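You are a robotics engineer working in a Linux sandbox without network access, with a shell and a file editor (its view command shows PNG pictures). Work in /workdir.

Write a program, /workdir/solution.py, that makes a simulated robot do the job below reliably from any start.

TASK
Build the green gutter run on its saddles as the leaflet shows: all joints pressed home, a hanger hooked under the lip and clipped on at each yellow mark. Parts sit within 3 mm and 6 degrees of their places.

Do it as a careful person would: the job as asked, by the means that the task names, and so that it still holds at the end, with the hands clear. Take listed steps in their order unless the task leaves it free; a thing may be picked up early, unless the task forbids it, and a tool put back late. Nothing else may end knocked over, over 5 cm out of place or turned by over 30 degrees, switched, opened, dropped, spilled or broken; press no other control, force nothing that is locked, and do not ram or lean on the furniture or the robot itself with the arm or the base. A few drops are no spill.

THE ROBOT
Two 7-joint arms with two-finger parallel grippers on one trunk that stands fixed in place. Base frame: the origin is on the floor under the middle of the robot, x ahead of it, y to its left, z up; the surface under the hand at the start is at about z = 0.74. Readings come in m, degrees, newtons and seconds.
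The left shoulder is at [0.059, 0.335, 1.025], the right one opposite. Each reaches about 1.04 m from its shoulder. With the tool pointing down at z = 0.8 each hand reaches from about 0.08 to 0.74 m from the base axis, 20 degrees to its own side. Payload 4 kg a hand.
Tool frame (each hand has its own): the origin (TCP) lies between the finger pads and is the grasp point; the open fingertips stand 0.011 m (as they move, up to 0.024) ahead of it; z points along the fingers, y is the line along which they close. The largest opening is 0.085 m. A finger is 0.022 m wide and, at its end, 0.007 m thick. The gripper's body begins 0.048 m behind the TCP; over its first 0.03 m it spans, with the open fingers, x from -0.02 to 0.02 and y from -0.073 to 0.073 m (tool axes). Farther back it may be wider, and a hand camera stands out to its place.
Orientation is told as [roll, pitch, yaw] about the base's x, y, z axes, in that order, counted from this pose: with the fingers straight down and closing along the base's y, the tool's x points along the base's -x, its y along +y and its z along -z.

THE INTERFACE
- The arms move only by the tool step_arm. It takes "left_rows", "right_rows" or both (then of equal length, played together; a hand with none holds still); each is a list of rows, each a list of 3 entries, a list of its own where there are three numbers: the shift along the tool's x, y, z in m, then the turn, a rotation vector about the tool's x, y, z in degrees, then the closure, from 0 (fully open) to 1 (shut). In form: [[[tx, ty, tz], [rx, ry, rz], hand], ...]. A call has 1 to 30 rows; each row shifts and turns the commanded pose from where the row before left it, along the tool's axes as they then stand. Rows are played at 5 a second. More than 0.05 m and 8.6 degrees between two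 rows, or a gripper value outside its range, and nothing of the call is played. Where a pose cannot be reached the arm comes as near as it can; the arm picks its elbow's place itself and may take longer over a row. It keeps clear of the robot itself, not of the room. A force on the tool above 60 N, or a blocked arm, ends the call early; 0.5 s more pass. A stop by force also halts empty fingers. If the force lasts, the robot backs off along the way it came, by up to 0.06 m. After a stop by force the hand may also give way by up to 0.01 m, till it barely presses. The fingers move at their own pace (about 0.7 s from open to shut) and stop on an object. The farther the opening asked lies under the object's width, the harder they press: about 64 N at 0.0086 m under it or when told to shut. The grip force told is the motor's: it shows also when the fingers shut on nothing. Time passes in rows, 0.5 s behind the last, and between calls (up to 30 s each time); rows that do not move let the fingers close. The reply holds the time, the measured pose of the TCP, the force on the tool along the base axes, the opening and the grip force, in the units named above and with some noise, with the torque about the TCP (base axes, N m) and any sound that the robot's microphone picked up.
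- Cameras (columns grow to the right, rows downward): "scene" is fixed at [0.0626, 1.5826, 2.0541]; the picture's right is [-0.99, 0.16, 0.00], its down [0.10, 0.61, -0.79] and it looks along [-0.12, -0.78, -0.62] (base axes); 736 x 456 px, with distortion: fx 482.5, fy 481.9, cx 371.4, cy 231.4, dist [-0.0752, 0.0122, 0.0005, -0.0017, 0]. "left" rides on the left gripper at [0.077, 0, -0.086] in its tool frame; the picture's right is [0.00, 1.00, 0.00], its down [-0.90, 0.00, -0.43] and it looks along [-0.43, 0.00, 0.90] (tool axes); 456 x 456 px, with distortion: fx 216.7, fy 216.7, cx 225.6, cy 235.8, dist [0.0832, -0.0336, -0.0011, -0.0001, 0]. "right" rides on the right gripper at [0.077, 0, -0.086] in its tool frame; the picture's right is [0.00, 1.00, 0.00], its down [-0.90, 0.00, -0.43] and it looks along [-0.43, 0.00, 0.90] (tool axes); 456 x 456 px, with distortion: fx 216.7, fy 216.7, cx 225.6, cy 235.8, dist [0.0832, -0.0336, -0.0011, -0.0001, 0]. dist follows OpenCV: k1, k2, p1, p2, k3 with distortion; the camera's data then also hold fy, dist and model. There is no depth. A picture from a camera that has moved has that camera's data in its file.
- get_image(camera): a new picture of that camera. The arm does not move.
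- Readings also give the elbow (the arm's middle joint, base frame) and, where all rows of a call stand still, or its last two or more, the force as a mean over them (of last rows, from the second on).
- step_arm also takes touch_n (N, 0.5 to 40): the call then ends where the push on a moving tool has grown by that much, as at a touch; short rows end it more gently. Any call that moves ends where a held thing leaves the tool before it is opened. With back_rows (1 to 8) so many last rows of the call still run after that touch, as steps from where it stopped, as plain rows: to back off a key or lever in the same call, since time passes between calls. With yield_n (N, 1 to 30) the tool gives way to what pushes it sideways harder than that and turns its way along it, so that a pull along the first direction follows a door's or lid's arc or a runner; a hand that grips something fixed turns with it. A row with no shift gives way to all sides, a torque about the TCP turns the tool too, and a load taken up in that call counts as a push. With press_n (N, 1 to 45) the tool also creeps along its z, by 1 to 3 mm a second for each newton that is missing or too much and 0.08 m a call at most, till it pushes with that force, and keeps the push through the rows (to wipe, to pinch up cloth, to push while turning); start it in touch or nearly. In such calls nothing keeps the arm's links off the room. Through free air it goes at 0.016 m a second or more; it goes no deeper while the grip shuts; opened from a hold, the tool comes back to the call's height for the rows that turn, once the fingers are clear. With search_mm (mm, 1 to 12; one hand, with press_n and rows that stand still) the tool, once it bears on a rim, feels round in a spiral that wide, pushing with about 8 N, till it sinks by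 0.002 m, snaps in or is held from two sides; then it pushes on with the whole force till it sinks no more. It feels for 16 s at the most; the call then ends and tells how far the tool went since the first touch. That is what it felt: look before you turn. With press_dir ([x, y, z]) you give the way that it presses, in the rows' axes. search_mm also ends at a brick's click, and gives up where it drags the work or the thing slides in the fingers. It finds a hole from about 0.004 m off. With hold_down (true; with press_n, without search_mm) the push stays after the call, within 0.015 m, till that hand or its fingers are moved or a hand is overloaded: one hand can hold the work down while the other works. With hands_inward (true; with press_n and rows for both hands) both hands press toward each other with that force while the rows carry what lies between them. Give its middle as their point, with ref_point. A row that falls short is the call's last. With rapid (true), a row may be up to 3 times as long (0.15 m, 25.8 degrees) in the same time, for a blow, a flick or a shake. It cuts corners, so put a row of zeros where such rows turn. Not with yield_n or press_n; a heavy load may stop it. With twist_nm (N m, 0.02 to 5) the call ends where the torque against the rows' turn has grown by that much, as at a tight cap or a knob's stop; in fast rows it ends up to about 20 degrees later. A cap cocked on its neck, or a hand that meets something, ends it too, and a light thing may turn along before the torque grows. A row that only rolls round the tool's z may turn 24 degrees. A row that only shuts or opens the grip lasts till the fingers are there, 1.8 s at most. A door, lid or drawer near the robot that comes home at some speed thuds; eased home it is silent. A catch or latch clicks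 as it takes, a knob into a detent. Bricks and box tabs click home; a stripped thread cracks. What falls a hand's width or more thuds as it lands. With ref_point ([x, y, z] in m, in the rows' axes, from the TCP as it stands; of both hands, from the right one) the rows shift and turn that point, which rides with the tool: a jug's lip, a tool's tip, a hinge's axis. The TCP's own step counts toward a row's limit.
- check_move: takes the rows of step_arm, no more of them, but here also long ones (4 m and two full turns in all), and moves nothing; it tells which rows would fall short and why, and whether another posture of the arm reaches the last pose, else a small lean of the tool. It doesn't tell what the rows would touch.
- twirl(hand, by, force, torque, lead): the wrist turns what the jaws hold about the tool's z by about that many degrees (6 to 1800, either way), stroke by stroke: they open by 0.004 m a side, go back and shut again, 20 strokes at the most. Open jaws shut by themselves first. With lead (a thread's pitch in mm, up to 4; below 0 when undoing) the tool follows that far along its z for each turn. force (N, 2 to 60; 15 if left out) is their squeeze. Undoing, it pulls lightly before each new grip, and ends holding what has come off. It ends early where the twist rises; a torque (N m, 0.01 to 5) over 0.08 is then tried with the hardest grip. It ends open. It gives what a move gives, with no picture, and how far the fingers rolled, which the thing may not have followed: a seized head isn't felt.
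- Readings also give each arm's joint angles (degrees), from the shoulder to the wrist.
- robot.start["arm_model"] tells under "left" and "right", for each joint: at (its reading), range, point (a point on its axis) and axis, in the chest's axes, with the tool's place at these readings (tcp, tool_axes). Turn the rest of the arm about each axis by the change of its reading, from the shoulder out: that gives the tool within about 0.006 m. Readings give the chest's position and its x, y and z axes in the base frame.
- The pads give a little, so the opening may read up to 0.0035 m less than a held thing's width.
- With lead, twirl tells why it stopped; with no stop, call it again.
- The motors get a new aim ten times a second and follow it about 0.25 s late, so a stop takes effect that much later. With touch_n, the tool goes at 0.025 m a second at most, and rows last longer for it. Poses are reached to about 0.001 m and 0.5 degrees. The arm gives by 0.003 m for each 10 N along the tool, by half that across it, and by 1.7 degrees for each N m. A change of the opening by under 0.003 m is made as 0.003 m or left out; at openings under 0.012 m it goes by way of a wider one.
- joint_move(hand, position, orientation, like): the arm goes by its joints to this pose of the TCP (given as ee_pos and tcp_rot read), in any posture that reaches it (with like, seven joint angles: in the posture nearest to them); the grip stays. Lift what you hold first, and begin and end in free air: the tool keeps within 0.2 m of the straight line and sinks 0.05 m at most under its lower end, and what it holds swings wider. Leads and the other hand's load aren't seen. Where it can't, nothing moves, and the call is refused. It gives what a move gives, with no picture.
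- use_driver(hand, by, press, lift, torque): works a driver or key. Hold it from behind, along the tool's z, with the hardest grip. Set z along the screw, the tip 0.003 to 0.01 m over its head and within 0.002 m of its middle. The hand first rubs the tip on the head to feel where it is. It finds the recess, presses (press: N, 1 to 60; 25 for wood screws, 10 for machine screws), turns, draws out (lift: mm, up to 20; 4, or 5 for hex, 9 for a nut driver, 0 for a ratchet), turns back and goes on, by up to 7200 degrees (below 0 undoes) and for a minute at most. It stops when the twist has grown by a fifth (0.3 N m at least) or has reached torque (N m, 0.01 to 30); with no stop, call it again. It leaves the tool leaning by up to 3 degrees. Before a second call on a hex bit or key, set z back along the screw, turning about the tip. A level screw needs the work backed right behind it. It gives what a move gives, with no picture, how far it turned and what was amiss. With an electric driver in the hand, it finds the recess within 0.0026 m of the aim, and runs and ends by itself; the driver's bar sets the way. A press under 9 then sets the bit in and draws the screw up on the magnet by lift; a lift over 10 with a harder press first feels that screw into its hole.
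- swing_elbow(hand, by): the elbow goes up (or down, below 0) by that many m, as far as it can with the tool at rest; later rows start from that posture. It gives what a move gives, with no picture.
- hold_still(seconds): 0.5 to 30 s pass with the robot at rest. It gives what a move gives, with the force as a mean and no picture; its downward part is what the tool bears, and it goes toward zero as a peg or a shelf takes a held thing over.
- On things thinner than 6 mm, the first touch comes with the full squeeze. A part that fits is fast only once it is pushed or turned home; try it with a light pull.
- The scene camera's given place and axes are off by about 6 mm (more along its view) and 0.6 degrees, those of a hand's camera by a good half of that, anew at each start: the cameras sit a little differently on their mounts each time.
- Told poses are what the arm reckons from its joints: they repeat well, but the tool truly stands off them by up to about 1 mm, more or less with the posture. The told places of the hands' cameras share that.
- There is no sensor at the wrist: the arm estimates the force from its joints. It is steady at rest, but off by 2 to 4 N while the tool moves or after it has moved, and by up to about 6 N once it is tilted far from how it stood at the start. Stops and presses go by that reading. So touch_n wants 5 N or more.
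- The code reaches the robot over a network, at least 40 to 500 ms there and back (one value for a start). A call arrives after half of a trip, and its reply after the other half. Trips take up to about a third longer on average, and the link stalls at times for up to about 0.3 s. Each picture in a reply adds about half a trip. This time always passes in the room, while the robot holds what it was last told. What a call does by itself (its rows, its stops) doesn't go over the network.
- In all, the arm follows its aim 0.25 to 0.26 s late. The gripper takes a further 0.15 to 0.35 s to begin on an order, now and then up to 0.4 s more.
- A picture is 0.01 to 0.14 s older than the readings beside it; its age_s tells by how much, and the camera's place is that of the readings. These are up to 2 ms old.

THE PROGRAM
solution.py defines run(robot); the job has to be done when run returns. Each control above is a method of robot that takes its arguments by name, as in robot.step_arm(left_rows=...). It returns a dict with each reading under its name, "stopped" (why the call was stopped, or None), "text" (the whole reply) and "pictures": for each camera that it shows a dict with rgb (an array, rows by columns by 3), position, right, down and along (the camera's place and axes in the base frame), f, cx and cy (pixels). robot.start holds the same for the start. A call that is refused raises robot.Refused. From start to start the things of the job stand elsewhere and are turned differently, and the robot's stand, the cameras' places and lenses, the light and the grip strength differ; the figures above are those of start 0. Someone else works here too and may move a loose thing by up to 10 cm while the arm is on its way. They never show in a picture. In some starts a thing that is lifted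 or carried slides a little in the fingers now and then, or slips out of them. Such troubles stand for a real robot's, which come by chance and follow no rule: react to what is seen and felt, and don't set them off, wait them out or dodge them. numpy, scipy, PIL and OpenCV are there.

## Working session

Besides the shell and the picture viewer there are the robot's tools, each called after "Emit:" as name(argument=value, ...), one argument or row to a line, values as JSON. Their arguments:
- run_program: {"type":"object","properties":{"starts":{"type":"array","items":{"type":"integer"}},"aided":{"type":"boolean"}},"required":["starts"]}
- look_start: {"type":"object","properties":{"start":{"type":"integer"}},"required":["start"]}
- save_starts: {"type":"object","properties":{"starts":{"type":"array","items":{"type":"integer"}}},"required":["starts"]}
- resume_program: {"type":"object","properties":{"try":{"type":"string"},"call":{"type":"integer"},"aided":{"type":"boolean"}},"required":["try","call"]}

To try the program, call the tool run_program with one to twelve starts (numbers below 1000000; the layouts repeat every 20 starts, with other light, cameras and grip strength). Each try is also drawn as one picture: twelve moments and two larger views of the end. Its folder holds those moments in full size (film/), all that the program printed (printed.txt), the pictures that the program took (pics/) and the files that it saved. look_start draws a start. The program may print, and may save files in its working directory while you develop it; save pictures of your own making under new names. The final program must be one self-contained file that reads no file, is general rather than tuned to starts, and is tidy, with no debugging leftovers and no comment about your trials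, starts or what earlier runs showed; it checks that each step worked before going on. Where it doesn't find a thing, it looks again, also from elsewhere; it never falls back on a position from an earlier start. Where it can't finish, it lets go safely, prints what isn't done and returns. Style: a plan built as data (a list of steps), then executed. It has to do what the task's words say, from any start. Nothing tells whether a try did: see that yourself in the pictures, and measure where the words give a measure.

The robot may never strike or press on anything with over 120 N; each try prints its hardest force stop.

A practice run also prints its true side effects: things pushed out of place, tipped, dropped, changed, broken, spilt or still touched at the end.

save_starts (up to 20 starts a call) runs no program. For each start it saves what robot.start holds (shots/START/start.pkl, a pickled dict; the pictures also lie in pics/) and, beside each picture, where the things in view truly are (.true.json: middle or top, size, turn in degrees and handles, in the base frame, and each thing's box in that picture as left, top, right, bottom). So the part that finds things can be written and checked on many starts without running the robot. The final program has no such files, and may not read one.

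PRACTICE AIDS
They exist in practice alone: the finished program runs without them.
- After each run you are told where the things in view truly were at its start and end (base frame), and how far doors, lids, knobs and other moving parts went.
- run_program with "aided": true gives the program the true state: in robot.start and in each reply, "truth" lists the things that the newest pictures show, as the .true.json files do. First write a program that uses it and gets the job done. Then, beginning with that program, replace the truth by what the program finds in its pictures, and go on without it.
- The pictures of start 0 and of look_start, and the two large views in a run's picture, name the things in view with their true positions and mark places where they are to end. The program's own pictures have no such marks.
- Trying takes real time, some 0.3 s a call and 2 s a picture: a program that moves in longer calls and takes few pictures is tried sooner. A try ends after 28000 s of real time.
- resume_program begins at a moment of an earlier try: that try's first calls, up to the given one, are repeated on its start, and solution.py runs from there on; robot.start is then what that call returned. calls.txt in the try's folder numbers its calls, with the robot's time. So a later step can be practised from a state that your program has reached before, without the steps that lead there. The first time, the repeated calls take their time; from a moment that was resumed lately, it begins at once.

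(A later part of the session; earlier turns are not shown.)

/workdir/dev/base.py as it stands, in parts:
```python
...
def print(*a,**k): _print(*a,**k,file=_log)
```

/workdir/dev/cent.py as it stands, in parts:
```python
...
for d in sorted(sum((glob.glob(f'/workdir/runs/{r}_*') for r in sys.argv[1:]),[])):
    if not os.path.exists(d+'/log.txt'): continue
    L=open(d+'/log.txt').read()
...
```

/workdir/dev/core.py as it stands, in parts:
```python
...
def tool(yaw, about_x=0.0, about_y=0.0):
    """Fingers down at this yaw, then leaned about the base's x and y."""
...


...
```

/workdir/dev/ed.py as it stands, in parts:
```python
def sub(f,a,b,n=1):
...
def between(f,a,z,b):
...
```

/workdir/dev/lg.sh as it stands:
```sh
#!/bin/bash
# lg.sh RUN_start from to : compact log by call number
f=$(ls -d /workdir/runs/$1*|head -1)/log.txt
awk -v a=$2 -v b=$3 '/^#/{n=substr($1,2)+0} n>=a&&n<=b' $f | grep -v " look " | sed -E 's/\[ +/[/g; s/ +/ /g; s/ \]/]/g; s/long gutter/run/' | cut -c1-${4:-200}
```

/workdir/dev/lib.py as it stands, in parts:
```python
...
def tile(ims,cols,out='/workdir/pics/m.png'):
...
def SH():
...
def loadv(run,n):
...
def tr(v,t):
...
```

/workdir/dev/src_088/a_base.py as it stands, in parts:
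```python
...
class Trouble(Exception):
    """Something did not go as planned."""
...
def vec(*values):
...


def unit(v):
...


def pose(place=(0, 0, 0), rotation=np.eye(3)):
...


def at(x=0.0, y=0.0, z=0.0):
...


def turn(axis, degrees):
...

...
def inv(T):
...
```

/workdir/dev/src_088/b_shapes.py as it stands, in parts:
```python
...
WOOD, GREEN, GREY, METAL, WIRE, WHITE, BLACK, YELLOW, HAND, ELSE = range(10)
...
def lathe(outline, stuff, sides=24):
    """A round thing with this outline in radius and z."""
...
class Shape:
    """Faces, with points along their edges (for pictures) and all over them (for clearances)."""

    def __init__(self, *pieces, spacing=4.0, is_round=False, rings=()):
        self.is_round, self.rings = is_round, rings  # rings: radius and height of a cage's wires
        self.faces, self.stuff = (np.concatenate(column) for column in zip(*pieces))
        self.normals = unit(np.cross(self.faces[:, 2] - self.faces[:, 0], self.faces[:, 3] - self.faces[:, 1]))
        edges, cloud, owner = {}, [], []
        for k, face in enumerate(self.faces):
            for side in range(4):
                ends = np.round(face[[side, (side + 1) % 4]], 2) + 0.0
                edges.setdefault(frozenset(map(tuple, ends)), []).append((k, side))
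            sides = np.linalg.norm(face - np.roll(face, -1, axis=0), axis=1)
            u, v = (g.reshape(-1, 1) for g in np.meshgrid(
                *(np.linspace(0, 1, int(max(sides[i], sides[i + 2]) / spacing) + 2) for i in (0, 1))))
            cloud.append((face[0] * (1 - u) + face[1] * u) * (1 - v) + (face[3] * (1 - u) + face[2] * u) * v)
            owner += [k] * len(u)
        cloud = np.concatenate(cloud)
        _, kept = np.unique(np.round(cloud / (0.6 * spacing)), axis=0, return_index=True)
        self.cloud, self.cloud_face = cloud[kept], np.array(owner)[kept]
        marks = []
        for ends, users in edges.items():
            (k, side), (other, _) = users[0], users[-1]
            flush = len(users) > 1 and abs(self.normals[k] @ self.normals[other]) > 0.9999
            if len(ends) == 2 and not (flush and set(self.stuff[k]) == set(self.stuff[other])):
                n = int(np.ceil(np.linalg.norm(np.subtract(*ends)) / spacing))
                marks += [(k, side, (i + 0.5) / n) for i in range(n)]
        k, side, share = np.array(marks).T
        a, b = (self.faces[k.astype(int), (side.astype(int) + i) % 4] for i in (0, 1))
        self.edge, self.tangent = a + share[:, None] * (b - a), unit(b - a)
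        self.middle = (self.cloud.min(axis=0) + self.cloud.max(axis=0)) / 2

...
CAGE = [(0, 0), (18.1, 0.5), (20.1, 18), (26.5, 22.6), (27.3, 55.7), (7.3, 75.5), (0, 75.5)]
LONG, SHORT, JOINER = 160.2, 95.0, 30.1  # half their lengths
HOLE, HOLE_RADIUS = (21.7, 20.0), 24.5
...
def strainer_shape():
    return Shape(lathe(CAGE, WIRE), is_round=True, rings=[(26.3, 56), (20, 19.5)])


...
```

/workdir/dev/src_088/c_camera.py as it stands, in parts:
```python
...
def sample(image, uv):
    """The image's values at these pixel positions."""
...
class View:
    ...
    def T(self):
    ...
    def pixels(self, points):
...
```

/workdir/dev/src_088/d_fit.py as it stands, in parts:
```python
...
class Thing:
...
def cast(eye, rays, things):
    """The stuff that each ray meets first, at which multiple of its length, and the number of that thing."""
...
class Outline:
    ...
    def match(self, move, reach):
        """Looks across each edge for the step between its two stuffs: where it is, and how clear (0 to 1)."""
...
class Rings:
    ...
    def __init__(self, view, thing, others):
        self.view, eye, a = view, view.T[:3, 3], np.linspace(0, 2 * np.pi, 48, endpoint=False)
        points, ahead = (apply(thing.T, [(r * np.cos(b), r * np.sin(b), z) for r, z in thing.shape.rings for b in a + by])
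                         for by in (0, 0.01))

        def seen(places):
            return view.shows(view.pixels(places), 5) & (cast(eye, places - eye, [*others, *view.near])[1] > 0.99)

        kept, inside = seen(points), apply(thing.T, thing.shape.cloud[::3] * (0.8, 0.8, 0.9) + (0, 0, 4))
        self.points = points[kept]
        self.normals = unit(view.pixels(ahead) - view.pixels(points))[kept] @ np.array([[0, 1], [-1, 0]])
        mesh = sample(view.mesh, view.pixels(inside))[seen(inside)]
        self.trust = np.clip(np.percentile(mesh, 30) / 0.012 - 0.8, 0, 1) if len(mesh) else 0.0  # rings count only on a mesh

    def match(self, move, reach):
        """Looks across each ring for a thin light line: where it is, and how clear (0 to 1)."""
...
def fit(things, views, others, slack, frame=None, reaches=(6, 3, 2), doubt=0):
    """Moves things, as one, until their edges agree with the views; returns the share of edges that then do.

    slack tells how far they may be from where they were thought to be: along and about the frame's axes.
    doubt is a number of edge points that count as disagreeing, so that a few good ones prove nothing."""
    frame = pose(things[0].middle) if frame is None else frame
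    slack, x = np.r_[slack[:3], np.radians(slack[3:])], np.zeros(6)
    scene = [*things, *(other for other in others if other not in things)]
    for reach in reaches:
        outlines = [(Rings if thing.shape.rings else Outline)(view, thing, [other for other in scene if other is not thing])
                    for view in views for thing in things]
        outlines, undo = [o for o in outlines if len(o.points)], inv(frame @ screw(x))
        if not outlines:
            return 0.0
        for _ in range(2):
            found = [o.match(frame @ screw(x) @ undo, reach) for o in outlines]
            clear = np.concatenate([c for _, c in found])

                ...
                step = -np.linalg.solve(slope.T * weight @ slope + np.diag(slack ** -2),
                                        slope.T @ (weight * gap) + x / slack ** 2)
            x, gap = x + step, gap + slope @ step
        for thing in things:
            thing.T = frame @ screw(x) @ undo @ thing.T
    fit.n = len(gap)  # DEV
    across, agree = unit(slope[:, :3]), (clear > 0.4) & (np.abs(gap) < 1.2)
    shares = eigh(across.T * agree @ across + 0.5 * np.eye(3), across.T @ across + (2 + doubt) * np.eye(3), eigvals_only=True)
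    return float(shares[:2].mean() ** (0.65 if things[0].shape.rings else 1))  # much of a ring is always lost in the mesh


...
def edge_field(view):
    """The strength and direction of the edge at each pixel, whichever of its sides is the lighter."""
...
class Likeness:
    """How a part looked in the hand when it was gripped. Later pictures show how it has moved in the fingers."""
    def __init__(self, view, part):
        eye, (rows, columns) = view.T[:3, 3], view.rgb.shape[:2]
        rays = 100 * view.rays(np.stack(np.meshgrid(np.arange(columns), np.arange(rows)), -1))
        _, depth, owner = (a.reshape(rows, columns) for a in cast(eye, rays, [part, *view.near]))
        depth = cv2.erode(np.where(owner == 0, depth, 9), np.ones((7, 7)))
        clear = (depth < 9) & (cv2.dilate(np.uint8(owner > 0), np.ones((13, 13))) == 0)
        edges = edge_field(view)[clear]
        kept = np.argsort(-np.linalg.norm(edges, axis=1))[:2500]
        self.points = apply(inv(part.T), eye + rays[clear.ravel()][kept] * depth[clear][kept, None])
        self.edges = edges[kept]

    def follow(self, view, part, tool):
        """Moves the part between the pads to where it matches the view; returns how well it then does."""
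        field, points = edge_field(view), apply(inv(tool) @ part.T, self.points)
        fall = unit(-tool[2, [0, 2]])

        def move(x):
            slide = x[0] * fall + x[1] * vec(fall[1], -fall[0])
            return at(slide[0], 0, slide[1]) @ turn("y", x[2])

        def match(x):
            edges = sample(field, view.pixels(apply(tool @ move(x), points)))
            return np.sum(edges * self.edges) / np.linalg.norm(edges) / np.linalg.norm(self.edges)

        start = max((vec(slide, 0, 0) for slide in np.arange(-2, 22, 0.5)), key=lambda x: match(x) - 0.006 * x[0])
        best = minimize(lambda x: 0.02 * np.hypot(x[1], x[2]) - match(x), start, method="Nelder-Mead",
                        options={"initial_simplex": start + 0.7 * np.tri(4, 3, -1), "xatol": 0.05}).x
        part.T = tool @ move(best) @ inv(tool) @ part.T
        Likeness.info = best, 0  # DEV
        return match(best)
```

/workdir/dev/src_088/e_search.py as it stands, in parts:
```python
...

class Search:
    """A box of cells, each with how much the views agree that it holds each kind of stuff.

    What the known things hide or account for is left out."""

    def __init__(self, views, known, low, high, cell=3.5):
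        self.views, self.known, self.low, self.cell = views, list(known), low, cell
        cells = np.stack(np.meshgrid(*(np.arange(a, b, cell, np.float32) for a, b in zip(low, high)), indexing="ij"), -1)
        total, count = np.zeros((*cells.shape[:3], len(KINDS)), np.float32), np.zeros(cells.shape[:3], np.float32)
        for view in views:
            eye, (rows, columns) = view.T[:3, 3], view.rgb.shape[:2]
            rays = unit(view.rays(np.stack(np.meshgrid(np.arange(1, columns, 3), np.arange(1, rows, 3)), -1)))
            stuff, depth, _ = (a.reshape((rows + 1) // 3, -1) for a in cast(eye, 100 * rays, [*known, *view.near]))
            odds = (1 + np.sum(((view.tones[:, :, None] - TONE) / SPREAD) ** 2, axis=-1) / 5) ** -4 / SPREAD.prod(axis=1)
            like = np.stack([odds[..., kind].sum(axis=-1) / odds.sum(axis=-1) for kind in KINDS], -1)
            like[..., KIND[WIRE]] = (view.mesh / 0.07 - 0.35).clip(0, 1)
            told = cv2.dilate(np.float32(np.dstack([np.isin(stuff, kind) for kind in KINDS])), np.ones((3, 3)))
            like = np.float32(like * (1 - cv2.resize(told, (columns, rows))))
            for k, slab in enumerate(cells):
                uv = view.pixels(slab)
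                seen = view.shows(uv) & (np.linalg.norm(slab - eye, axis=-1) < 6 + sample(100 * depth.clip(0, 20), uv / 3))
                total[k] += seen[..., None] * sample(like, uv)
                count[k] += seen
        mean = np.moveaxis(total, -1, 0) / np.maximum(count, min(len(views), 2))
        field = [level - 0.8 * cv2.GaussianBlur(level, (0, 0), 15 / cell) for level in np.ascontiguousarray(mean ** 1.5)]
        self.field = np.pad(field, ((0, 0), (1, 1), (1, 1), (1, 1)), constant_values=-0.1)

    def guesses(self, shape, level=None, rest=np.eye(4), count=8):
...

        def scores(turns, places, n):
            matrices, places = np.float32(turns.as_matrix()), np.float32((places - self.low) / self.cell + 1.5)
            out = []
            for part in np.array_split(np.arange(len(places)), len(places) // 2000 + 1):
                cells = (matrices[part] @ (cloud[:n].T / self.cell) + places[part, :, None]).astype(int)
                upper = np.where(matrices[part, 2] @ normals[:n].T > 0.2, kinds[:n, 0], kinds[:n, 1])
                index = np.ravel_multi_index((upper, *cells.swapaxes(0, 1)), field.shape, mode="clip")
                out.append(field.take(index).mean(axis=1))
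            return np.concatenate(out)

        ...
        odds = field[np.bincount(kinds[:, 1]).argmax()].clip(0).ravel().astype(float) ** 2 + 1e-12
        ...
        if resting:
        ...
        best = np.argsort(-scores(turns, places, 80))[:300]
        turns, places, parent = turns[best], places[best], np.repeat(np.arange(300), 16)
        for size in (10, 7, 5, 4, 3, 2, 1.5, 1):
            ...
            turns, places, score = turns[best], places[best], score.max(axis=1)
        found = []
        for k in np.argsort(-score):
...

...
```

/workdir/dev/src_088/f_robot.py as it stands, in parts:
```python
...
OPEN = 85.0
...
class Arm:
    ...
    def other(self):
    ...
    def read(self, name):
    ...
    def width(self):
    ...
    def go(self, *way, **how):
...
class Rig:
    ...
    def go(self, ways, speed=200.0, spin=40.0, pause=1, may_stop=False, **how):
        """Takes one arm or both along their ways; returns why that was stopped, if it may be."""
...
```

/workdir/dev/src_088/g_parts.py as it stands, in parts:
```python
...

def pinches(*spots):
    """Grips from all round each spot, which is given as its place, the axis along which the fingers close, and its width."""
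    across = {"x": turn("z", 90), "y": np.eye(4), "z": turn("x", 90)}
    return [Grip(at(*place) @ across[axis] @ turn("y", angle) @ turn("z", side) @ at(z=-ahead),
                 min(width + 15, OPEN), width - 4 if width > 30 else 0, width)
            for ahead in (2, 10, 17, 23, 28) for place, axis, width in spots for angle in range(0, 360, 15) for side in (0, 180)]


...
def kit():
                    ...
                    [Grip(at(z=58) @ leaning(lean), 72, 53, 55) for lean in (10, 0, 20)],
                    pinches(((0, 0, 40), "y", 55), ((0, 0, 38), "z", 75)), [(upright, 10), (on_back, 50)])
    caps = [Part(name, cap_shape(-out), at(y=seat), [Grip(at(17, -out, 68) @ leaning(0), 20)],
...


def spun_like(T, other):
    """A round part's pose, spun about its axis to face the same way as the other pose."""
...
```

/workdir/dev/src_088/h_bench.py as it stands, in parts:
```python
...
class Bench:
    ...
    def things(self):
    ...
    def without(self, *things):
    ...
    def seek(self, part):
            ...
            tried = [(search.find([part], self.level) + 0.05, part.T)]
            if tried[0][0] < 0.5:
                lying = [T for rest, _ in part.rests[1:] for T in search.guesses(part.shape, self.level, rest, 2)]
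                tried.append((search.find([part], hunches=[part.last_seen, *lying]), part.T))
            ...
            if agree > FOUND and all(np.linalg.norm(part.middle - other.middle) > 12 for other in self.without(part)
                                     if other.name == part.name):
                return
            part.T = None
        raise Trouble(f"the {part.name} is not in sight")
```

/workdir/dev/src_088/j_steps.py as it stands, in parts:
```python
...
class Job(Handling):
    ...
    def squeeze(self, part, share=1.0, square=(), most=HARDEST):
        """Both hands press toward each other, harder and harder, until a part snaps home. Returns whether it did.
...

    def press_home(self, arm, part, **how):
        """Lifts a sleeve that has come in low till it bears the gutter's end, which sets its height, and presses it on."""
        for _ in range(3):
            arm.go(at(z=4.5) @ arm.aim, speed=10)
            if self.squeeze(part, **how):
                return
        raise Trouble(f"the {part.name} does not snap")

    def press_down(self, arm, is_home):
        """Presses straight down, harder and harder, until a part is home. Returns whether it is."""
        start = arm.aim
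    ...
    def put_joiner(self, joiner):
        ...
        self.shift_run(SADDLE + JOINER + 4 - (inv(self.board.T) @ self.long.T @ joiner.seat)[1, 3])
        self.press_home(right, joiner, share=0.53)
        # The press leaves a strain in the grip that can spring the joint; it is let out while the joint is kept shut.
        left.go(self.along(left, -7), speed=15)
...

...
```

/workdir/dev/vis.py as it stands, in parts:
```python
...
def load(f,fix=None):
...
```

```bash
cd /workdir && python3 - <<'E'
exec(open('dev/ed.py').read())
sub('src/b_shapes.py','''    def __init__(self, *pieces, spacing=4.0, is_round=False, rings=()):
        self.is_round, self.rings = is_round, rings  # rings: radius and height of a cage's wires
''','''    def __init__(self, *pieces, spacing=4.0, is_round=False):
        self.is_round, self.is_cage = is_round, pieces[0][1][0, 0] == WIRE
''')
sub('src/b_shapes.py','''    return Shape(lathe(CAGE, WIRE), is_round=True, rings=[(26.3, 56), (20, 19.5)])
''','''    return Shape(lathe(CAGE, WIRE), is_round=True)


def cage_wires():
    """Both ends of short pieces of the strainer's wires, and which of them belong to its rings."""
    radii, heights = np.transpose(CAGE[1:-1])

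    def point(angle, radius, z):
        return radius * np.cos(angle), radius * np.sin(angle), z

    rings = [[point(a + step / r, r, z) for step in (0, 1)] for r, z in RINGS for a in np.arange(32) * np.pi / 16]
    bars = [[point(a + z, np.interp(z + step, heights, radii), z + step) for step in (0, 1)]
            for z in range(4, 72, 6) for a in np.arange(12) * np.pi / 6]
    return np.swapaxes(rings + bars, 0, 1), np.arange(len(rings + bars)) < len(rings)
''')
sub('src/b_shapes.py','''LONG, SHORT, JOINER =''','''RINGS = [(26.3, 56), (20, 19.5), (26.8, 39), (18, 0.5)]  # the cage's, by radius and height, the plainest first
LONG, SHORT, JOINER =''')
sub('src/d_fit.py','for r, z in thing.shape.rings for b','for r, z in RINGS[:2] for b')
sub('src/d_fit.py','(Rings if thing.shape.rings else Outline)','(Rings if thing.shape.is_cage else Outline)')
sub('src/d_fit.py','(0.65 if things[0].shape.rings else 1)','(0.65 if things[0].shape.is_cage else 1)')
between('src/e_search.py','''        turns, places, parent = turns[best]''','''        found = []''','''        turns, places, score = turns[best], places[best], None
        for size in (10, 7, 5, 4, 3, 2, 1.5, 1):
            reach = size * (vec(1, 1, 0, 0, 0, 0.015) if resting else vec(1, 1, 1, 0.03, 0.03, 0.03))
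            turns, places, score = climb(scores, turns, places, reach, rng)
''')
sub('src/e_search.py','def scores(turns, places, n):','def scores(turns, places, n=400):')
sub('src/e_search.py','''class Search:
''','''def climb(scores, turns, places, reach, rng):
    """Lets each of many poses take the best of some random steps of about this reach. Returns them with their scores."""
    parent = np.repeat(np.arange(len(places)), 16)
    steps = rng.normal(size=(len(parent), 6)) * reach
    steps[::16] = 0
    turns, places = Rot.from_rotvec(steps[:, 3:]) * turns[parent], places[parent] + steps[:, :3]
    score = scores(turns, places).reshape(-1, 16)
    best = score.argmax(axis=1) + 16 * np.arange(len(score))
    return turns[best], places[best], score.max(axis=1)


def coarse_rays(view):
    """Unit rays through every third pixel of a view, and the size of their grid."""
    uv = np.stack(np.meshgrid(*(np.arange(1, size, 3) for size in view.rgb.shape[1::-1])), -1)
    return unit(view.rays(uv)), uv.shape[:2]


def fit_wires(cage, views, others):
    """Turns a cage, whose middle is roughly known, any way till its wires run along the lines in the views."""
    rng, (ends, is_ring), fields = np.random.default_rng(0), cage_wires(), []
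    for view in views:
        eye, (rays, grid) = view.T[:3, 3], coarse_rays(view)
        far = np.linalg.norm(cage.middle - eye)
        clear = cast(eye, far * rays, [*others, *view.near])[1].reshape(grid) > 0.93
        xx, xy, yy = (cv2.Sobel(cv2.GaussianBlur(view.blue, (0, 0), 0.8), -1, 2 - k, k) / 4 for k in range(3))
        grain = -cv2.GaussianBlur(edge_field(view), (0, 0), 1.3)  # the bars are too fine to be told apart, unlike the rings
        weight = cv2.resize(np.float32(clear), view.blue.shape[::-1])[..., None] * np.float32(far / view.lens[0, 0])
        fields.append(np.dstack([grain, grain + 3 * np.dstack([xx - yy, 2 * xy])]) * weight)

    def scores(turns, places):
        points, total = (ends - cage.shape.middle)[:, None] @ turns.inv().as_matrix() + places[:, None], 0
        for view, field in zip(views, fields):
            start, end = view.pixels(points)
            way, lines = (end - start) @ (1, 1j), sample(field, start)
            lines = np.where(is_ring[:, None], lines[..., 2:], lines[..., :2]) @ (1, -1j)
            total += np.mean((lines * way ** 2).real / (np.abs(way) + 1e-6), axis=1)
        return total

    turns, places = Rot.from_quat(rng.normal(size=(300, 4))), np.tile(cage.middle, (300, 1))
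    for size in (5, 4, 3, 2.5, 2, 2, 1.5, 1, 1, 0.7, 0.5, 0.3):
        turns, places, score = climb(scores, turns, places, size * vec(1, 1, 1, 0.04, 0.04, 0.04), rng)
        fit_wires.all = score, turns, places  # DEV
        best = np.argsort(-score)[:int(0.7 * len(score))]
        turns, places = turns[best], places[best]
    cage.T = pose(places[0], turns[0].as_matrix()) @ at(*-cage.shape.middle)


class Search:
''')
sub('src/e_search.py','''            eye, (rows, columns) = view.T[:3, 3], view.rgb.shape[:2]
            rays = unit(view.rays(np.stack(np.meshgrid(np.arange(1, columns, 3), np.arange(1, rows, 3)), -1)))
            stuff, depth, _ = (a.reshape((rows + 1) // 3, -1) for a in''','''            eye, (rays, grid) = view.T[:3, 3], coarse_rays(view)
            stuff, depth, _ = (a.reshape(grid) for a in''')
sub('src/e_search.py','cv2.resize(told, (columns, rows))','cv2.resize(told, view.blue.shape[::-1])')
E
cat dev/ed.py; sed -n '/best = np.argsort(-scores/,/found = \[\]/p' src/e_search.py
cat > /tmp/t5.py <<'E'
exec(open('/workdir/dev/lib.py').read())
SETS={'340':('089_start340',(43,45,47,50)),'343':('089_start343',(43,45,47,49)),'347':('089_start347',(42,44,46,48)),'348':('089_start348',(43,45,47,49)),'333':('088_start333',(271,273,275,277)),
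'341':('089_start341',(44,46,48,50)),'344':('089_start344',(43,45,47,49)),'345':('089_start345',(42,45,47,49)),'302':('078_start302',(286,288,290,292))}
TRUE={'340':(94,-81),'343':(159,-142),'347':(83,-54),'348':(83,67),'333':(94,88),'341':(0,0),'344':(0,0),'345':(0,0),'302':(0,0)}
def axisR(t,a): return (turn('z',a)@turn('y',t))[:3,:3]
S=SH()['strainer']
for key,(run,ns) in SETS.items():
  vs=[loadv(run,n) for n in ns]; views=[v for v,_ in vs]
  t=[u for v in views for u in v.truth if 'strainer' in u['name']][0]; c=np.array(t['centre'])*1000
  for off in ((3,-4,5),(-5,6,-7)):
    th=Thing('s',S,pose(c+off-S.middle)); t0=time.time()
    fit_wires(th,views,[x for x in vs[-1][1] if x.name!='strainer']); T=th.T
    sc,tu,pl=fit_wires.all; ax=tu.as_matrix()[:,:,2]; good=ax@axisR(*TRUE[key])[:,2]>0.97
    print(key,TRUE[key],(th.middle-c).round(1),'tilt %.0f az %.0f'%(np.degrees(np.arccos(T[2,2])),np.degrees(np.arctan2(T[1,2],T[0,2]))),'good',np.sort(sc[good])[::-1][:5].round(3),'bad',sc[~good],'%.1fs'%(time.time()-t0))
E
python3 /tmp/t5.py
```

```text
def sub(f,a,b,n=1):
    f='/workdir/'+f; s=open(f).read(); assert s.count(a)>=1,(f,a); assert n==0 or s.count(a)==1,('many',f,a); open(f,'w').write(s.replace(a,b))
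def between(f,a,z,b):
    "replace from a up to (not including) z"
    f='/workdir/'+f; s=open(f).read(); i=s.index(a); j=s.index(z,i+1) if z else len(s); open(f,'w').write(s[:i]+b+s[j:])
        best = np.argsort(-scores(turns, places, 80))[:300]
        turns, places, score = turns[best], places[best], None
        for size in (10, 7, 5, 4, 3, 2, 1.5, 1):
            reach = size * (vec(1, 1, 0, 0, 0, 0.015) if resting else vec(1, 1, 1, 0.03, 0.03, 0.03))
            turns, places, score = climb(scores, turns, places, reach, rng)
        found = []
340 (94, -81) [0.8 0.3 2.2] tilt 93 az -82 good [0.46 0.46 0.45 0.44] bad [] 6.4s
340 (94, -81) [-3.5  0.2  0.9] tilt 95 az -86 good [0.47 0.47 0.46 0.46] bad [] 5.4s
343 (159, -142) [-0.2  0.   1.7] tilt 158 az -139 good [0.45 0.42 0.37 0.32] bad [] 4.9s
343 (159, -142) [ 0.  -0.2  1.2] tilt 158 az -139 good [0.47 0.4  0.4  0.4 ] bad [] 5.6s
347 (83, -54) [1.1 0.7 1. ] tilt 84 az -54 good [0.3  0.29 0.29 0.29] bad [] 5.9s
347 (83, -54) [0.2 0.1 0.9] tilt 83 az -55 good [0.31 0.31 0.31 0.3 ] bad [] 5.8s
348 (83, 67) [0.2 0.2 1.3] tilt 83 az 67 good [0.39 0.38 0.38 0.38] bad [] 5.6s
348 (83, 67) [ 0.7 -0.3  1.2] tilt 83 az 67 good [0.41 0.41 0.41 0.4 ] bad [] 5.7s
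333 (94, 88) [ 1.8 -0.9  0.1] tilt 94 az 83 good [0.32 0.32 0.32 0.31] bad [] 5.7s
333 (94, 88) [ 0.2 -0.7 -0.5] tilt 94 az 83 good [0.33 0.32 0.32 0.32] bad [] 5.4s
341 (0, 0) [ 0.5 -0.8  1.1] tilt 1 az -121 good [0.47 0.46 0.45 0.45] bad [] 5.4s
341 (0, 0) [ 0.4 -0.6  1.1] tilt 1 az -73 good [0.48 0.47 0.47 0.45] bad [] 5.6s
344 (0, 0) [-0.6 -0.2 -0.3] tilt 1 az -121 good [0.8  0.78 0.74 0.5 ] bad [] 4.9s
344 (0, 0) [-0.7 -0.3 -0.1] tilt 1 az -138 good [0.84 0.84 0.83 0.83] bad [] 6.0s
345 (0, 0) [-0.1  0.5  0.2] tilt 0 az -50 good [0.44 0.43 0.43 0.41] bad [] 5.8s
345 (0, 0) [ 0.3  0.5 -0.6] tilt 1 az 106 good [0.46 0.46 0.45 0.43] bad [] 6.0s
302 (0, 0) [-0.2 -0.2  1.6] tilt 0 az -163 good [0.31 0.3  0.3  0.3 ] bad [] 6.2s
302 (0, 0) [-0.1  0.2  0.8] tilt 0 az 38 good [0.33 0.33 0.32 0.32] bad [] 6.0s
```

```bash
cd /workdir && cat runs/08[0-8]*/log.txt runs/07[0-9]*/log.txt | grep " follow " | awk '{v=$2; n=""; for(i=3;i<=NF;i++) if($i ~ /^(hanger|joiner|short|outlet|strainer)$/) n=$i; print n, int(v*20)/20}' | sort | uniq -c | awk '{printf "%s %s:%s  ", $2,$3,$1} END{print ""}' | fold -w 200; grep -H " follow 0\.[3-6]" runs/08[0-8]*/log.txt runs/07[0-9]*/log.txt | grep -v "strainer\|outlet" | sed -E 's/runs\///; s/\/log.txt//; s/\[ +/[/g; s/ +/ /g' | cut -c1-170
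```

```text
hanger 0.4:1  hanger 0.45:5  hanger 0.5:3  hanger 0.6:1  hanger 0.65:1  hanger 0.7:10  hanger 0.75:64  hanger 0.8:216  hanger 0.85:146  hanger 0.9:25  joiner 0.9:3  joiner 0.95:43  outlet 0.6:1  outle
t 0.7:2  outlet 0.75:3  outlet 0.8:28  outlet 0.85:78  outlet 0.9:25  short 0.9:8  short 0.95:32  strainer 0.5:4  strainer 0.55:3  strainer 0.6:12  strainer 0.65:45  strainer 0.7:45  strainer 0.75:10 
 strainer 0.8:1  
087_start320: follow 0.53 [3.5 0. -0. ] hanger [15. 117.8 149.1] [0.3 -30. -0.4] err[-5. -0.2 2.1] y-90.0 t19
087_start320: follow 0.52 [-0.4 0. -0. ] hanger [9.7 118. 104.7] [0.3 -30. -0.4] err[-5.3 -0. 1.7] y-90.0 t19
087_start320: follow 0.54 [0.9 0. -0. ] hanger [-3.7 117.6 105.4] [0.3 -30.3 -0.4] err[-4.7 0.6 1.4] y-90.0 t20
087_start320: follow 0.47 [3.4 -0.1 -0.2] hanger [2.5 115.7 99.1] [-0.3 -15.7 -0.2] err[-6.5 0.7 1.1] y-90.0 t14
088_start323: follow 0.47 [-5.6 0.1 0. ] hanger [10.7 117.8 156.3] [-0. -29.8 -0.1] err[-7.3 -0.2 16.3] y-90.0 t16
088_start323: follow 0.47 [-0.4 0. -0. ] hanger [14.4 116.1 150.9] [-0.2 -30.3 0. ] err[-7.6 0.1 16.9] y-90.0 t16
088_start323: follow 0.46 [6.7 0.3 0.2] hanger [10.5 115.9 98.6] [0.3 -30.5 -0.3] err[-8.5 0.9 11.6] y-90.0 t23
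088_start323: follow 0.46 [0.3 0.2 0. ] hanger [9.7 115.6 103.7] [-0. -29.8 -0.1] err[-8.3 0.6 10.7] y-90.0 t23
088_start323: follow 0.44 [0.2 0.4 0.2] hanger [-6. 116.3 105.2] [-0.1 -30.6 0.4] err[-9. 0.3 10.2] y-89.0 t23
088_start324: follow 0.63 [10.5 0.4 -0.1] hanger [-4.7 -70.9 85.3] [-0.2 -14.9 -0.3] err[-3.7 0.1 -9.7] y-89.0 t13
088_start326: follow 0.69 [-0.2 -0.2 -0.1] hanger [15.2 116.2 151. ] [0.2 -29.6 -0.1] err[0.2 -1.8 -1. ] y-90.0 t30
```

```bash
cd /workdir && for r in 087_start320 088_start323 088_start324; do echo $r; grep -n -B1 " follow 0\.[3-6].*hanger" runs/$r/log.txt | grep look | tr '\n' ' '; echo; done; dev/lg.sh 087_start320 0 999 | grep -B14 -m1 "follow 0.53" | cut -c1-150; grep -n "look" runs/087_start320/log.txt | awk -F'#' '{print $2}' | awk '$1>150 && $1<215' | tr '\n' ' '; echo;  grep -n "look" runs/088_start323/log.txt | awk -F'#' '{print $2}' | awk '$1>200 && $1<300' | tr '\n' ' '; echo; grep -n "look" runs/088_start324/log.txt | awk -F'#' '{print $2}' | awk '$1>130 && $1<200' | tr '\n' ' '
```

```text
087_start320
250-#180 look left 256-#184 look left 261-#187 look left 265-#189 look left 
088_start323
378-#272 look left 383-#275 look left 389-#279 look left 394-#282 look left 399-#285 look left 
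088_start324
233-#165 look left 
#168 [296] L[61. -72.5 114.4][-0.3 -16.2 179.9] F[-3 4 21] w0.0 d16.0 
#169 [297] L[58.2 -72.6 114.9][-0.2 -15.3 179.8] F[-1 2 6] w0.0 d4.2 
#170 [299] L[42. -71.9 168.9][-0.1 -15.1 179.8] F[0 0 0] w0.0 d3.9 
=== hook and clip on hanger 3 (state 170)
--- put_hanger [2] real 494
--- take [] real 494
#171 [300] L[42.1 -71.8 168.7][-0.1 -15.1 179.8] F[0 0 0] w85.2 d4.1 
#172 [304] L[-196. -72.2 32.9][0.5 -14.7 180.7] F[0 2 1] w85.2 d4.2 
 fit 0.61 n184 hanger [-188.2 -73.8 -16.2] [-0.1 0. 0.5] moved[-0.2 0. 0.] err[-0.2 0.2 -1.2] y-90.0 t1
#174 [305] L[-195.9 -72.3 33.3][0.4 -14.7 180.7] F[0 2 2] w40.5 d0.4 
#175 [306] L[-194.7 -74.3 34.1][-0.2 -14.7 180.4] F[1 2 -1] w40.5 d0.6 
#176 [309] L[-183.7 -73.2 -6.2][-0.1 -15.3 180.3] F[0 2 2] w40.5 d0.8 
#177 [310] L[-183.7 -73.2 -6.][-0.1 -15.3 180.3] F[0 2 2] w21.9 d1.0 
#179 [316] L[13.8 117.7 163.7][0. -45.4 179.7] F[-1 1 -1] w21.9 d1.7 
 follow 0.53 [3.5 0. -0.] hanger [15. 117.8 149.1] [0.3 -30. -0.4] err[-5. -0.2 2.1] y-90.0 t19
152 look left 154 look left 173 look left 178 look left 180 look left 184 look left 187 look left 189 look left 208 look left 213 look left 
201 look right 205 look right 207 look right 228 look right 234 look right 236 look right 240 look right 243 look right 245 look right 264 look left 270 look left 272 look left 275 look left 279 look left 282 look left 285 look left 296 look left 297 look right 299 look left 
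145 look left 151 look left 153 look left 156 look left 159 look left 163 look left 165 look left 186 look left 192 look left 194 look left 198 look left 
```

```bash
cd /workdir && python3 - <<'E'
exec(open('dev/ed.py').read())
sub('src/d_fit.py','''        start = max((vec(slide, 0, 0) for slide in np.arange(-2, 22, 0.5)), key=lambda x: match(x) - 0.006 * x[0])
        best = minimize(lambda x: 0.02 * np.hypot(x[1], x[2]) - match(x), start, method="Nelder-Mead",
                        options={"initial_simplex": start + 0.7 * np.tri(4, 3, -1), "xatol": 0.05}).x
''','''        def refined(start):
            return minimize(lambda x: 0.02 * np.hypot(*(x - start)[1:]) - match(x), start, method="Nelder-Mead",
                            options={"initial_simplex": start + 0.7 * np.tri(4, 3, -1), "xatol": 0.05}).x

        best = refined(max((vec(slide, 0, 0) for slide in np.arange(-2, 22, 0.5)), key=lambda x: match(x) - 0.006 * x[0]))
        if match(best) < 0.68:  # it may have turned as well
            turned = sorted((vec(x - 4, y - 7, 3 * spin - 24) for x, y, spin in np.ndindex(26, 15, 17)), key=match)[-5:]
            best = max([best, *map(refined, turned)], key=lambda x: match(x) + 0.1 * (x is best))
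''')
E
cat > /tmp/t6.py <<'E'
exec(open('/workdir/dev/lib.py').read())
for run,n0,ns in (('087_start320',178,(180,184,187,189)),('088_start323',270,(272,275,279,282,285)),('088_start324',156,(159,163,165))):
    v,th=loadv(run,n0); L=Likeness(v,v.load); held=inv(v.tool)@v.load.T
    for n in ns:
        v,th=loadv(run,n); p=v.load; p.T=v.tool@held; t0=time.time()
        r=L.follow(v,p,v.tool); held=inv(v.tool)@p.T; u=tr(v,p)
        print(run,n,'%.2f'%r,Likeness.info[0],p.middle-1000*np.array(u['centre']),'tilt %.0f'%np.degrees(np.arccos(p.T[2,2])),u['tilt'],'%.1fs'%(time.time()-t0))
E
python3 /tmp/t6.py
```

```text
087_start320 180 0.73 [ 6.09  6.85 -9.11] [ 0.09 -0.24 -0.5 ] tilt 21 19 3.5s
087_start320 184 0.73 [-0.61  0.01 -0.  ] [-0.2  -0.04 -0.69] tilt 21 19 0.1s
087_start320 187 0.74 [ 0.47 -0.14 -0.04] [ 0.23  0.56 -0.64] tilt 21 20 0.1s
087_start320 189 0.72 [ 4.48 -0.05 -0.04] [-2.16  0.69 -3.13] tilt 7 14 0.1s
088_start323 272 0.47 [-5.59  0.06  0.01] [-7.29 -0.2  16.31] tilt 30 16 2.6s
088_start323 275 0.47 [-0.38  0.01 -0.  ] [-7.64  0.09 16.91] tilt 30 16 3.1s
088_start323 279 0.59 [ 7.54  6.04 -9.03] [-3.56  0.85 10.51] tilt 21 23 3.0s
088_start323 282 0.70 [11.58  3.92  2.96] [ 0.95  0.58 -1.38] tilt 23 23 2.9s
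088_start323 285 0.69 [-0.15  0.24  0.02] [ 0.15  0.34 -1.4 ] tilt 24 23 0.1s
088_start324 159 0.89 [ 0.15  0.02 -0.01] [-0.88  0.59 -0.58] tilt 30 31 0.1s
088_start324 163 0.89 [-0.02  0.34  0.  ] [-0.65  0.43 -1.46] tilt 30 30 0.1s
088_start324 165 0.75 [ 1.51  4.   -0.  ] [-0.52  0.15 -1.19] tilt 15 13 2.8s
```

```bash
cd /workdir && python3 - <<'E'
exec(open('dev/ed.py').read())
sub('src/d_fit.py','''            turned = sorted((vec(x - 4, y - 7, 3 * spin - 24) for x, y, spin in np.ndindex(26, 15, 17)), key=match)[-5:]
            best = max([best, *map(refined, turned)], key=lambda x: match(x) + 0.1 * (x is best))
''','''            starts = sorted((vec(-3, -12, -24) + vec(1.5, 1.5, 4) * index for index in np.ndindex(19, 17, 13)), key=match)
            best = max([best, *map(refined, starts[-8:])], key=lambda x: match(x) + 0.1 * (x is best))
''')
E
python3 /tmp/t6.py
```

```text
087_start320 180 0.73 [  4.42   6.9  -11.55] [-0.33 -0.25  1.21] tilt 19 19 2.3s
087_start320 184 0.73 [-0.59  0.06  0.02] [-0.57 -0.05  1.01] tilt 19 19 0.1s
087_start320 187 0.73 [ 0.44 -0.01 -0.  ] [0.   0.55 1.1 ] tilt 19 20 0.1s
087_start320 189 0.71 [ 4.59 -0.02  0.01] [-1.91  0.7  -1.5 ] tilt 4 14 0.1s
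088_start323 272 0.60 [ 11.82  10.58 -12.15] [ 0.95 -0.22 -1.27] tilt 18 16 2.3s
088_start323 275 0.61 [-0.44  0.01 -0.01] [ 0.75  0.04 -0.54] tilt 18 16 2.3s
088_start323 279 0.63 [-0.36  0.96  1.01] [0.9  0.88 1.41] tilt 19 23 1.9s
088_start323 282 0.63 [-0.03 -0.   -0.  ] [0.73 0.58 0.7 ] tilt 18 23 1.5s
088_start323 285 0.65 [-0.13  0.21  0.3 ] [-0.02  0.34  0.72] tilt 19 23 1.6s
088_start324 159 0.89 [ 0.15  0.02 -0.01] [-0.88  0.59 -0.58] tilt 30 31 0.1s
088_start324 163 0.89 [-0.02  0.34  0.  ] [-0.65  0.43 -1.46] tilt 30 30 0.1s
088_start324 165 0.75 [ 1.8   4.16 -0.21] [-0.39  0.15 -1.47] tilt 15 13 2.0s
```

```bash
cd /workdir && python3 - <<'E'
exec(open('dev/ed.py').read())
sub('src/e_search.py','''        turns, places, score = turns[best], places[best], None
''','''        turns, places = turns[best], places[best]
''')
sub('src/h_bench.py','''            if tried[0][0] < 0.5:
''','''            if tried[0][0] < 0.5 or part.shape.is_cage:
''')
sub('src/h_bench.py','''                                     if other.name == part.name):
                return
''','''                                     if other.name == part.name):
                if part.shape.is_cage:  # its rings alone seem to fit however it lies
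                    fit_wires(part, views, self.without(part))
                if part.shape.is_round:
                    part.T = spun_like(part.T, turn("y", -90))  # with one of its grips level, should it lie on its side
                return
''')
sub('src/g_parts.py','''def pinches(*spots):
    """Grips from all round each spot, which is given as its place, the axis along which the fingers close, and its width."""
''','''def pinches(*spots, play=15):
    """Grips from all round each spot, which is given as its place, the axis along which the fingers close, and its width."""
''')
sub('src/g_parts.py','min(width + 15, OPEN)','min(width + play, OPEN)')
sub('src/g_parts.py','''pinches(((0, 0, 40), "y", 55), ((0, 0, 38), "z", 75)), [(upright, 10), (on_back, 50)])''','''pinches(((0, 0, 40), "y", 55), ((0, 0, 38), "z", 75)) + pinches(((0, 0, 6), "y", 38), play=6),
                    [(upright, 10), (on_back, 50)])''')
sub('src/j_steps.py','''    def press_home(self, arm, part, **how):
        """Lifts a sleeve that has come in low till it bears the gutter's end, which sets its height, and presses it on."""
        for _ in range(3):
            arm.go(at(z=4.5) @ arm.aim, speed=10)
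            if self.squeeze(part, **how):
                return
        raise Trouble(f"the {part.name} does not snap")
''','''    def press_home(self, arm, part, **how):
        """Lifts a sleeve that has come in low till it bears the gutter's end, which sets its height, and presses it on.

        Returns whether it snapped."""
        for _ in range(3):
            arm.go(at(z=4.5) @ arm.aim, speed=10)
            if self.squeeze(part, **how):
                return True
        return False
''')
sub('src/j_steps.py','''        self.press_home(right, joiner, share=0.53)
''','''        if not self.press_home(right, joiner, share=0.53):
            raise Trouble("the joiner does not snap")
''')
E
grep -n "def put_cap" -A24 src/j_steps.py; dev/sum.sh 088_start324 | tail -30
```

```text
304:    def put_cap(self, cap):
305-        arm, other = self.rig.arms if cap.name == "left cap" else self.rig.arms[::-1]
306-        self.take([cap], [arm], [cap.seat])
307-        self.carry_cap(arm)
308-        if arm is self.left:
309-            end = self.named("short gutter").seat[1, 3] - SHORT
310-            self.stand_by(other, 90, end)
311-            other.go(self.end_post(other, 90, end, 0), speed=20)
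312-        else:
313-            self.hold(other, cap_grips(self.named("left cap")))
314-        arm.settle(self.tool_for(arm, at(0, arm.sign * 22, -2) @ cap.seat), speed=40, spin=10)
315-        arm.tare()
316-        self.slide_on(arm, at(0, arm.sign * 1.5, -2) @ cap.seat)
317-        low = arm.T[2, 3]
318-        self.press_home(arm, cap, square=[arm], most=45)
319-        arm.go(at(z=low + 3 - arm.T[2, 3]) @ arm.aim, speed=10)
320-        self.let_go(arm, 15)
321-        if arm is self.left:
322-            other.go(self.along(other, -10), speed=30)
323-        else:
324-            other.jaws(15)
325-        self.raise_hands()
326-
327-    def carry_run(self, goal):
328-        """Both hands, which hold the run, take it to a pose in step with each other."""
## 088_start324
 === find the board and the parts (state 0)
#5 best 0.48  long gutter [620.7 101.1 832.7] [-0.3 -1.3 -0.2] err[0.7 1.1 -0.3] y-90.0 t0
#23 best 0.51  joiner [-162.2 -255. 11. ] [0.1 -0. -0.2] err[0.8 1. -0. ] y0.0 t90
#23 best 0.84  short gutter [-161.3 -428.6 8.6] [0. 0.3 -0. ] err[1.7 1.4 -0.4] y0.0 t90
#23 best 0.79  hanger [-162.4 -83.9 -16. ] [0. -0. -0.1] err[0.6 1.1 -1. ] y-90.0 t1
#23 best 0.77  hanger [-162. -159. -16.] [-0. -0.1 -0.1] err[1. 1. -1.] y-90.0 t1
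#23 best 0.76  hanger [-162.6 -8.9 -16. ] [0.1 -0. 0.1] err[0.4 1.1 -1. ] y-90.0 t1
#23 best 0.85  outlet [-139.3 74.3 -19.6] [0.1 -0.1 -177.6] err[-0.3 1.3 0.4] y11.0 t0
#23 best 0.68  strainer [7.8 339.8 1.6] [-0.1 0. -121.2] err[-0.2 1.8 0.6] y115.0 t0
#29 === press the joiner onto the long gutter (state 29)
#59 === press the short gutter into the joiner (state 59)
#98 === find the yellow marks (state 98)
#100 === hook and clip on hanger 1 (state 100)
#142 === hook and clip on hanger 2 (state 142)
#183 === hook and clip on hanger 3 (state 183)
#221 === press the outlet into its hole (state 221)
#254 === set the strainer into the outlet (state 254)
#278 === press on the left cap (state 278)
#310 === press on the right cap (state 310)
#375 !!! put_cap Trouble the right cap does not snap
#375 --- recover []
#380 --- put_down ['right']
#422 === press on the right cap (state 422)
#422 --- seek ['right cap']
#430 --- free_up ['right cap']
#430 --- relay ['right cap']
#452 --- seek ['right cap']
#493 === set the run in its place on the saddles (state 493)
```

```bash
cd /workdir && dev/lg.sh 088_start324 316 384 150 | awk 'NR<42 || NR>66'
```

```text
#316 [516] R[18.9 -468.9 35.3][-2.5 0.1 180.2] F[1 2 -2] w19.7 d0.4 
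#317 [517] R[19. -468.8 35.5][-2.5 0.1 180.2] F[2 1 -1] w2.4 d0.2 
#318 [520] R[18.6 -466.7 66.6][-2.8 -0.3 179.9] F[1 -2 -4] w2.4 d73.8 stopped in row 3 (right hand): the force on the tool changed by as much as was a
#319 [521] R[19.7 -468.3 65.1][-1.8 0.1 180.4] F[2 -1 -3] w2.4 d1.1 
#320 [523] R[20. -468.7 46.1][-2.1 -0. 180.1] F[1 0 0] w2.4 d12.5 stopped in row 1 (right hand): the force on the tool changed by as much as was asked
#321 [524] R[19.7 -467.3 45.9][-1.6 -0.1 180.1] F[1 0 -2] w12.7 d1.4 
#322 [525] R[18.5 -467.2 35.6][-1.6 -0. 180.1] F[2 0 0] w12.7 d1.8 
#323 [526] R[18.8 -469.8 35.8][-2. 0.1 180.1] F[3 0 -3] w12.7 d0.9 
#324 [527] R[18.8 -469.7 35.8][-2. 0.1 180.1] F[3 0 -4] w2.4 d0.8 
#325 [533] R[19.8 -393.1 65.6][-0. 0.1 180.2] F[1 -2 -2] w2.4 d0.5 
#326 [534] L[19.3 166.6 139.6][0.3 0.3 180.1] F[-3 0 0] w85.3 d0.5 
#327 [539] L[-30.2 -263. 199.1][-38. 0.1 179.8] F[-3 0 3] w85.3 d0.4 
 fit 0.72 n186 run [2.4 6.4 44.6] [0. 0. 0.] moved[-1. 1.3 0.] err[-0.6 1.4 -0.4] y-90.0 t0
 best 0.64 n95 [0.64] right cap [4.2 -387.2 38.5] [0.4 0.1 0.3] moved[1. 0. -2.2] err[0.2 -0.2 -3.5] y0.0 t90
--- hold ['left'] real 880
#329 [541] L[-30.5 -263.9 199.6][-38. 0.2 179.7] F[-4 0 3] w19.7 d1.1 
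#330 [545] L[14.9 167. 123.1][-0.1 0.2 180.3] F[-2 0 0] w19.7 d1.8 
#331 [546] L[17. 167.5 125.8][-0.3 -0.3 179.8] F[-2 0 0] w19.7 d0.4 
#332 [548] L[15.8 168. 77.5][0.2 -0. 179.9] F[-4 1 0] w19.7 d1.0 
#333 [550] L[15.8 167.9 77.8][0.1 -0.1 179.9] F[-4 1 0] w2.4 d0.9 
#334 [551] R[16.8 -369.1 68.1][-0. 0. 180.3] F[1 -1 -3] w2.4 d0.7 
#335 [552] R[17.2 -367.9 67.8][-0. 0. 180.3] F[1 -1 -3] w2.4 d0.8 
#336 [554] R[17.5 -348.3 67.8][-0.1 0.1 180.3] F[1 0 2] w2.4 d0.5 
#337 [556] R[17.6 -348.2 73.1][-0. 0. 180.3] F[0 1 0] w2.4 d0.5 
--- squeeze ['right cap'] real 911
#338 [557] L[16.1 167.9 77.8][0.3 0. 180.] F[-1 4 0] w2.4 d4.2 R[17.7 -347.4 72.8][-0.3 0. 179.7] F[1 -4 0] w2.4 d3.2 
#339 [559] L[16.1 167.8 77.8][0.5 0. 180.2] F[-1 9 0] w2.4 d7.5 R[17.8 -347.2 72.8][-0.5 0. 179.8] F[0 -8 1] w2.4 d6.4 
#340 [560] L[16.1 167.7 77.8][0.7 0. 180.3] F[-2 12 1] w2.4 d10.7 R[17.9 -347.2 72.7][-0.5 -0.1 179.9] F[0 -12 2] w2.4 d9.6 
#341 [562] L[16.1 167.5 77.8][0.8 0. 180.4] F[-2 16 1] w2.7 d13.9 R[18.1 -347.4 72.6][-0.3 -0.1 179.8] F[-1 -16 2] w2.4 d13.3 
#342 [563] L[16.5 167.6 77.8][0.9 0. 180.5] F[-3 20 2] w2.7 d17.3 R[18.4 -347.4 72.6][-0.5 0. 179.7] F[-1 -20 3] w2.4 d16.7 
#343 [564] L[16.4 167.6 77.8][1. 0. 180.6] F[-4 23 2] w2.7 d21.0 R[18.4 -347.4 72.5][-0.3 -0.1 179.8] F[0 -23 2] w2.4 d20.3 
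#344 [566] L[16.5 167.4 77.9][1.2 0. 180.7] F[-5 28 2] w2.7 d24.8 R[18.6 -347.6 72.5][-0.6 0. 179.7] F[-1 -28 2] w2.4 d24.5 
#345 [567] L[16.5 167.3 77.9][1.3 0.1 180.8] F[-5 33 3] w3.2 d28.3 R[18.8 -347.7 72.4][-0.6 0. 179.7] F[-1 -32 3] w2.4 d28.3 
#346 [568] L[16.5 167.2 77.9][1.4 0. 180.9] F[-6 36 3] w3.2 d31.6 R[19. -347.8 72.3][-0.6 -0.2 180.] F[0 -33 4] w2.4 d31.7 
#347 [570] L[16.7 167.1 78.][1.6 0.2 180.8] F[-8 39 5] w3.2 d35.5 R[19.5 -347.3 72.3][-0.9 -0.1 180.] F[-3 -34 4] w2.4 d35.2 
#348 [572] L[16.5 167.2 77.9][1.1 0. 180.5] F[0 0 1] w2.7 d39.6 R[19.5 -348. 72.5][-0.9 -0.1 180.1] F[0 0 1] w2.4 d39.9 stopped in row 4 (right hand):
#349 [573] L[16.6 167.2 78.][1. 0.1 180.4] F[-2 1 2] w2.7 d0.1 R[20.1 -348. 72.2][-0.9 -0.1 180.2] F[-1 0 2] w2.4 d0.7 
#350 [574] R[20. -347.7 76.2][-0.9 -0.1 180.1] F[0 -1 0] w2.4 d1.0 
--- squeeze ['right cap'] real 959
#351 [575] L[16.6 167.4 78.][1.1 0.1 180.5] F[-1 4 2] w2.7 d3.0 R[20. -347.4 76.3][-1.1 -0.2 180.] F[-1 -3 0] w2.4 d2.3 
#352 [577] L[16.7 167.5 78.][1.2 0.1 180.6] F[-2 8 2] w2.7 d6.6 R[20.1 -347.2 76.3][-1.3 -0.2 179.9] F[-1 -6 0] w2.4 d5.6 
--- recover [] real 1046
#376 [611] L[17.9 166.4 78.6][1.4 0.9 180.3] F[1 -1 2] w18.1 d0.6 
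#377 [613] L[20.1 161. 148.1][4. 1.1 181.3] F[3 -2 -1] w18.1 d3.9 
#378 [618] R[20. -388.4 69.7][0.9 0. 180.8] F[0 6 8] w3.2 d6.1 
#379 [619] L[20. 161. 148.1][4. 1.2 181.3] F[3 -2 -1] w18.1 d3.9 R[19.6 -391.3 135.][0. -0.1 180.5] F[0 2 2] w2.4 d4.9 
#380 [621] L[20. 161. 148.1][4. 1.2 181.3] F[2 -2 -1] w85.3 d0.0 
--- put_down ['right'] real 1068
--- set_down ['right'] real 1068
#381 [623] R[18.6 -469.8 94.1][0. 0. 180.] F[0 1 4] w2.4 d0.9 
#382 [624] R[18.8 -469.8 94.][0.1 0. 180.] F[-1 2 2] w2.4 d57.6 stopped in row 1 (right hand): the force on the tool changed by as much as was asked; 
#383 [641] R[21.9 -473.7 92.2][0.8 -0.4 181.9] F[1 3 8] w2.7 d5.3 
#384 [642] R[21.5 -474.2 92.5][0.7 -0.3 182.] F[-2 3 10] w2.7 d0.7 
```

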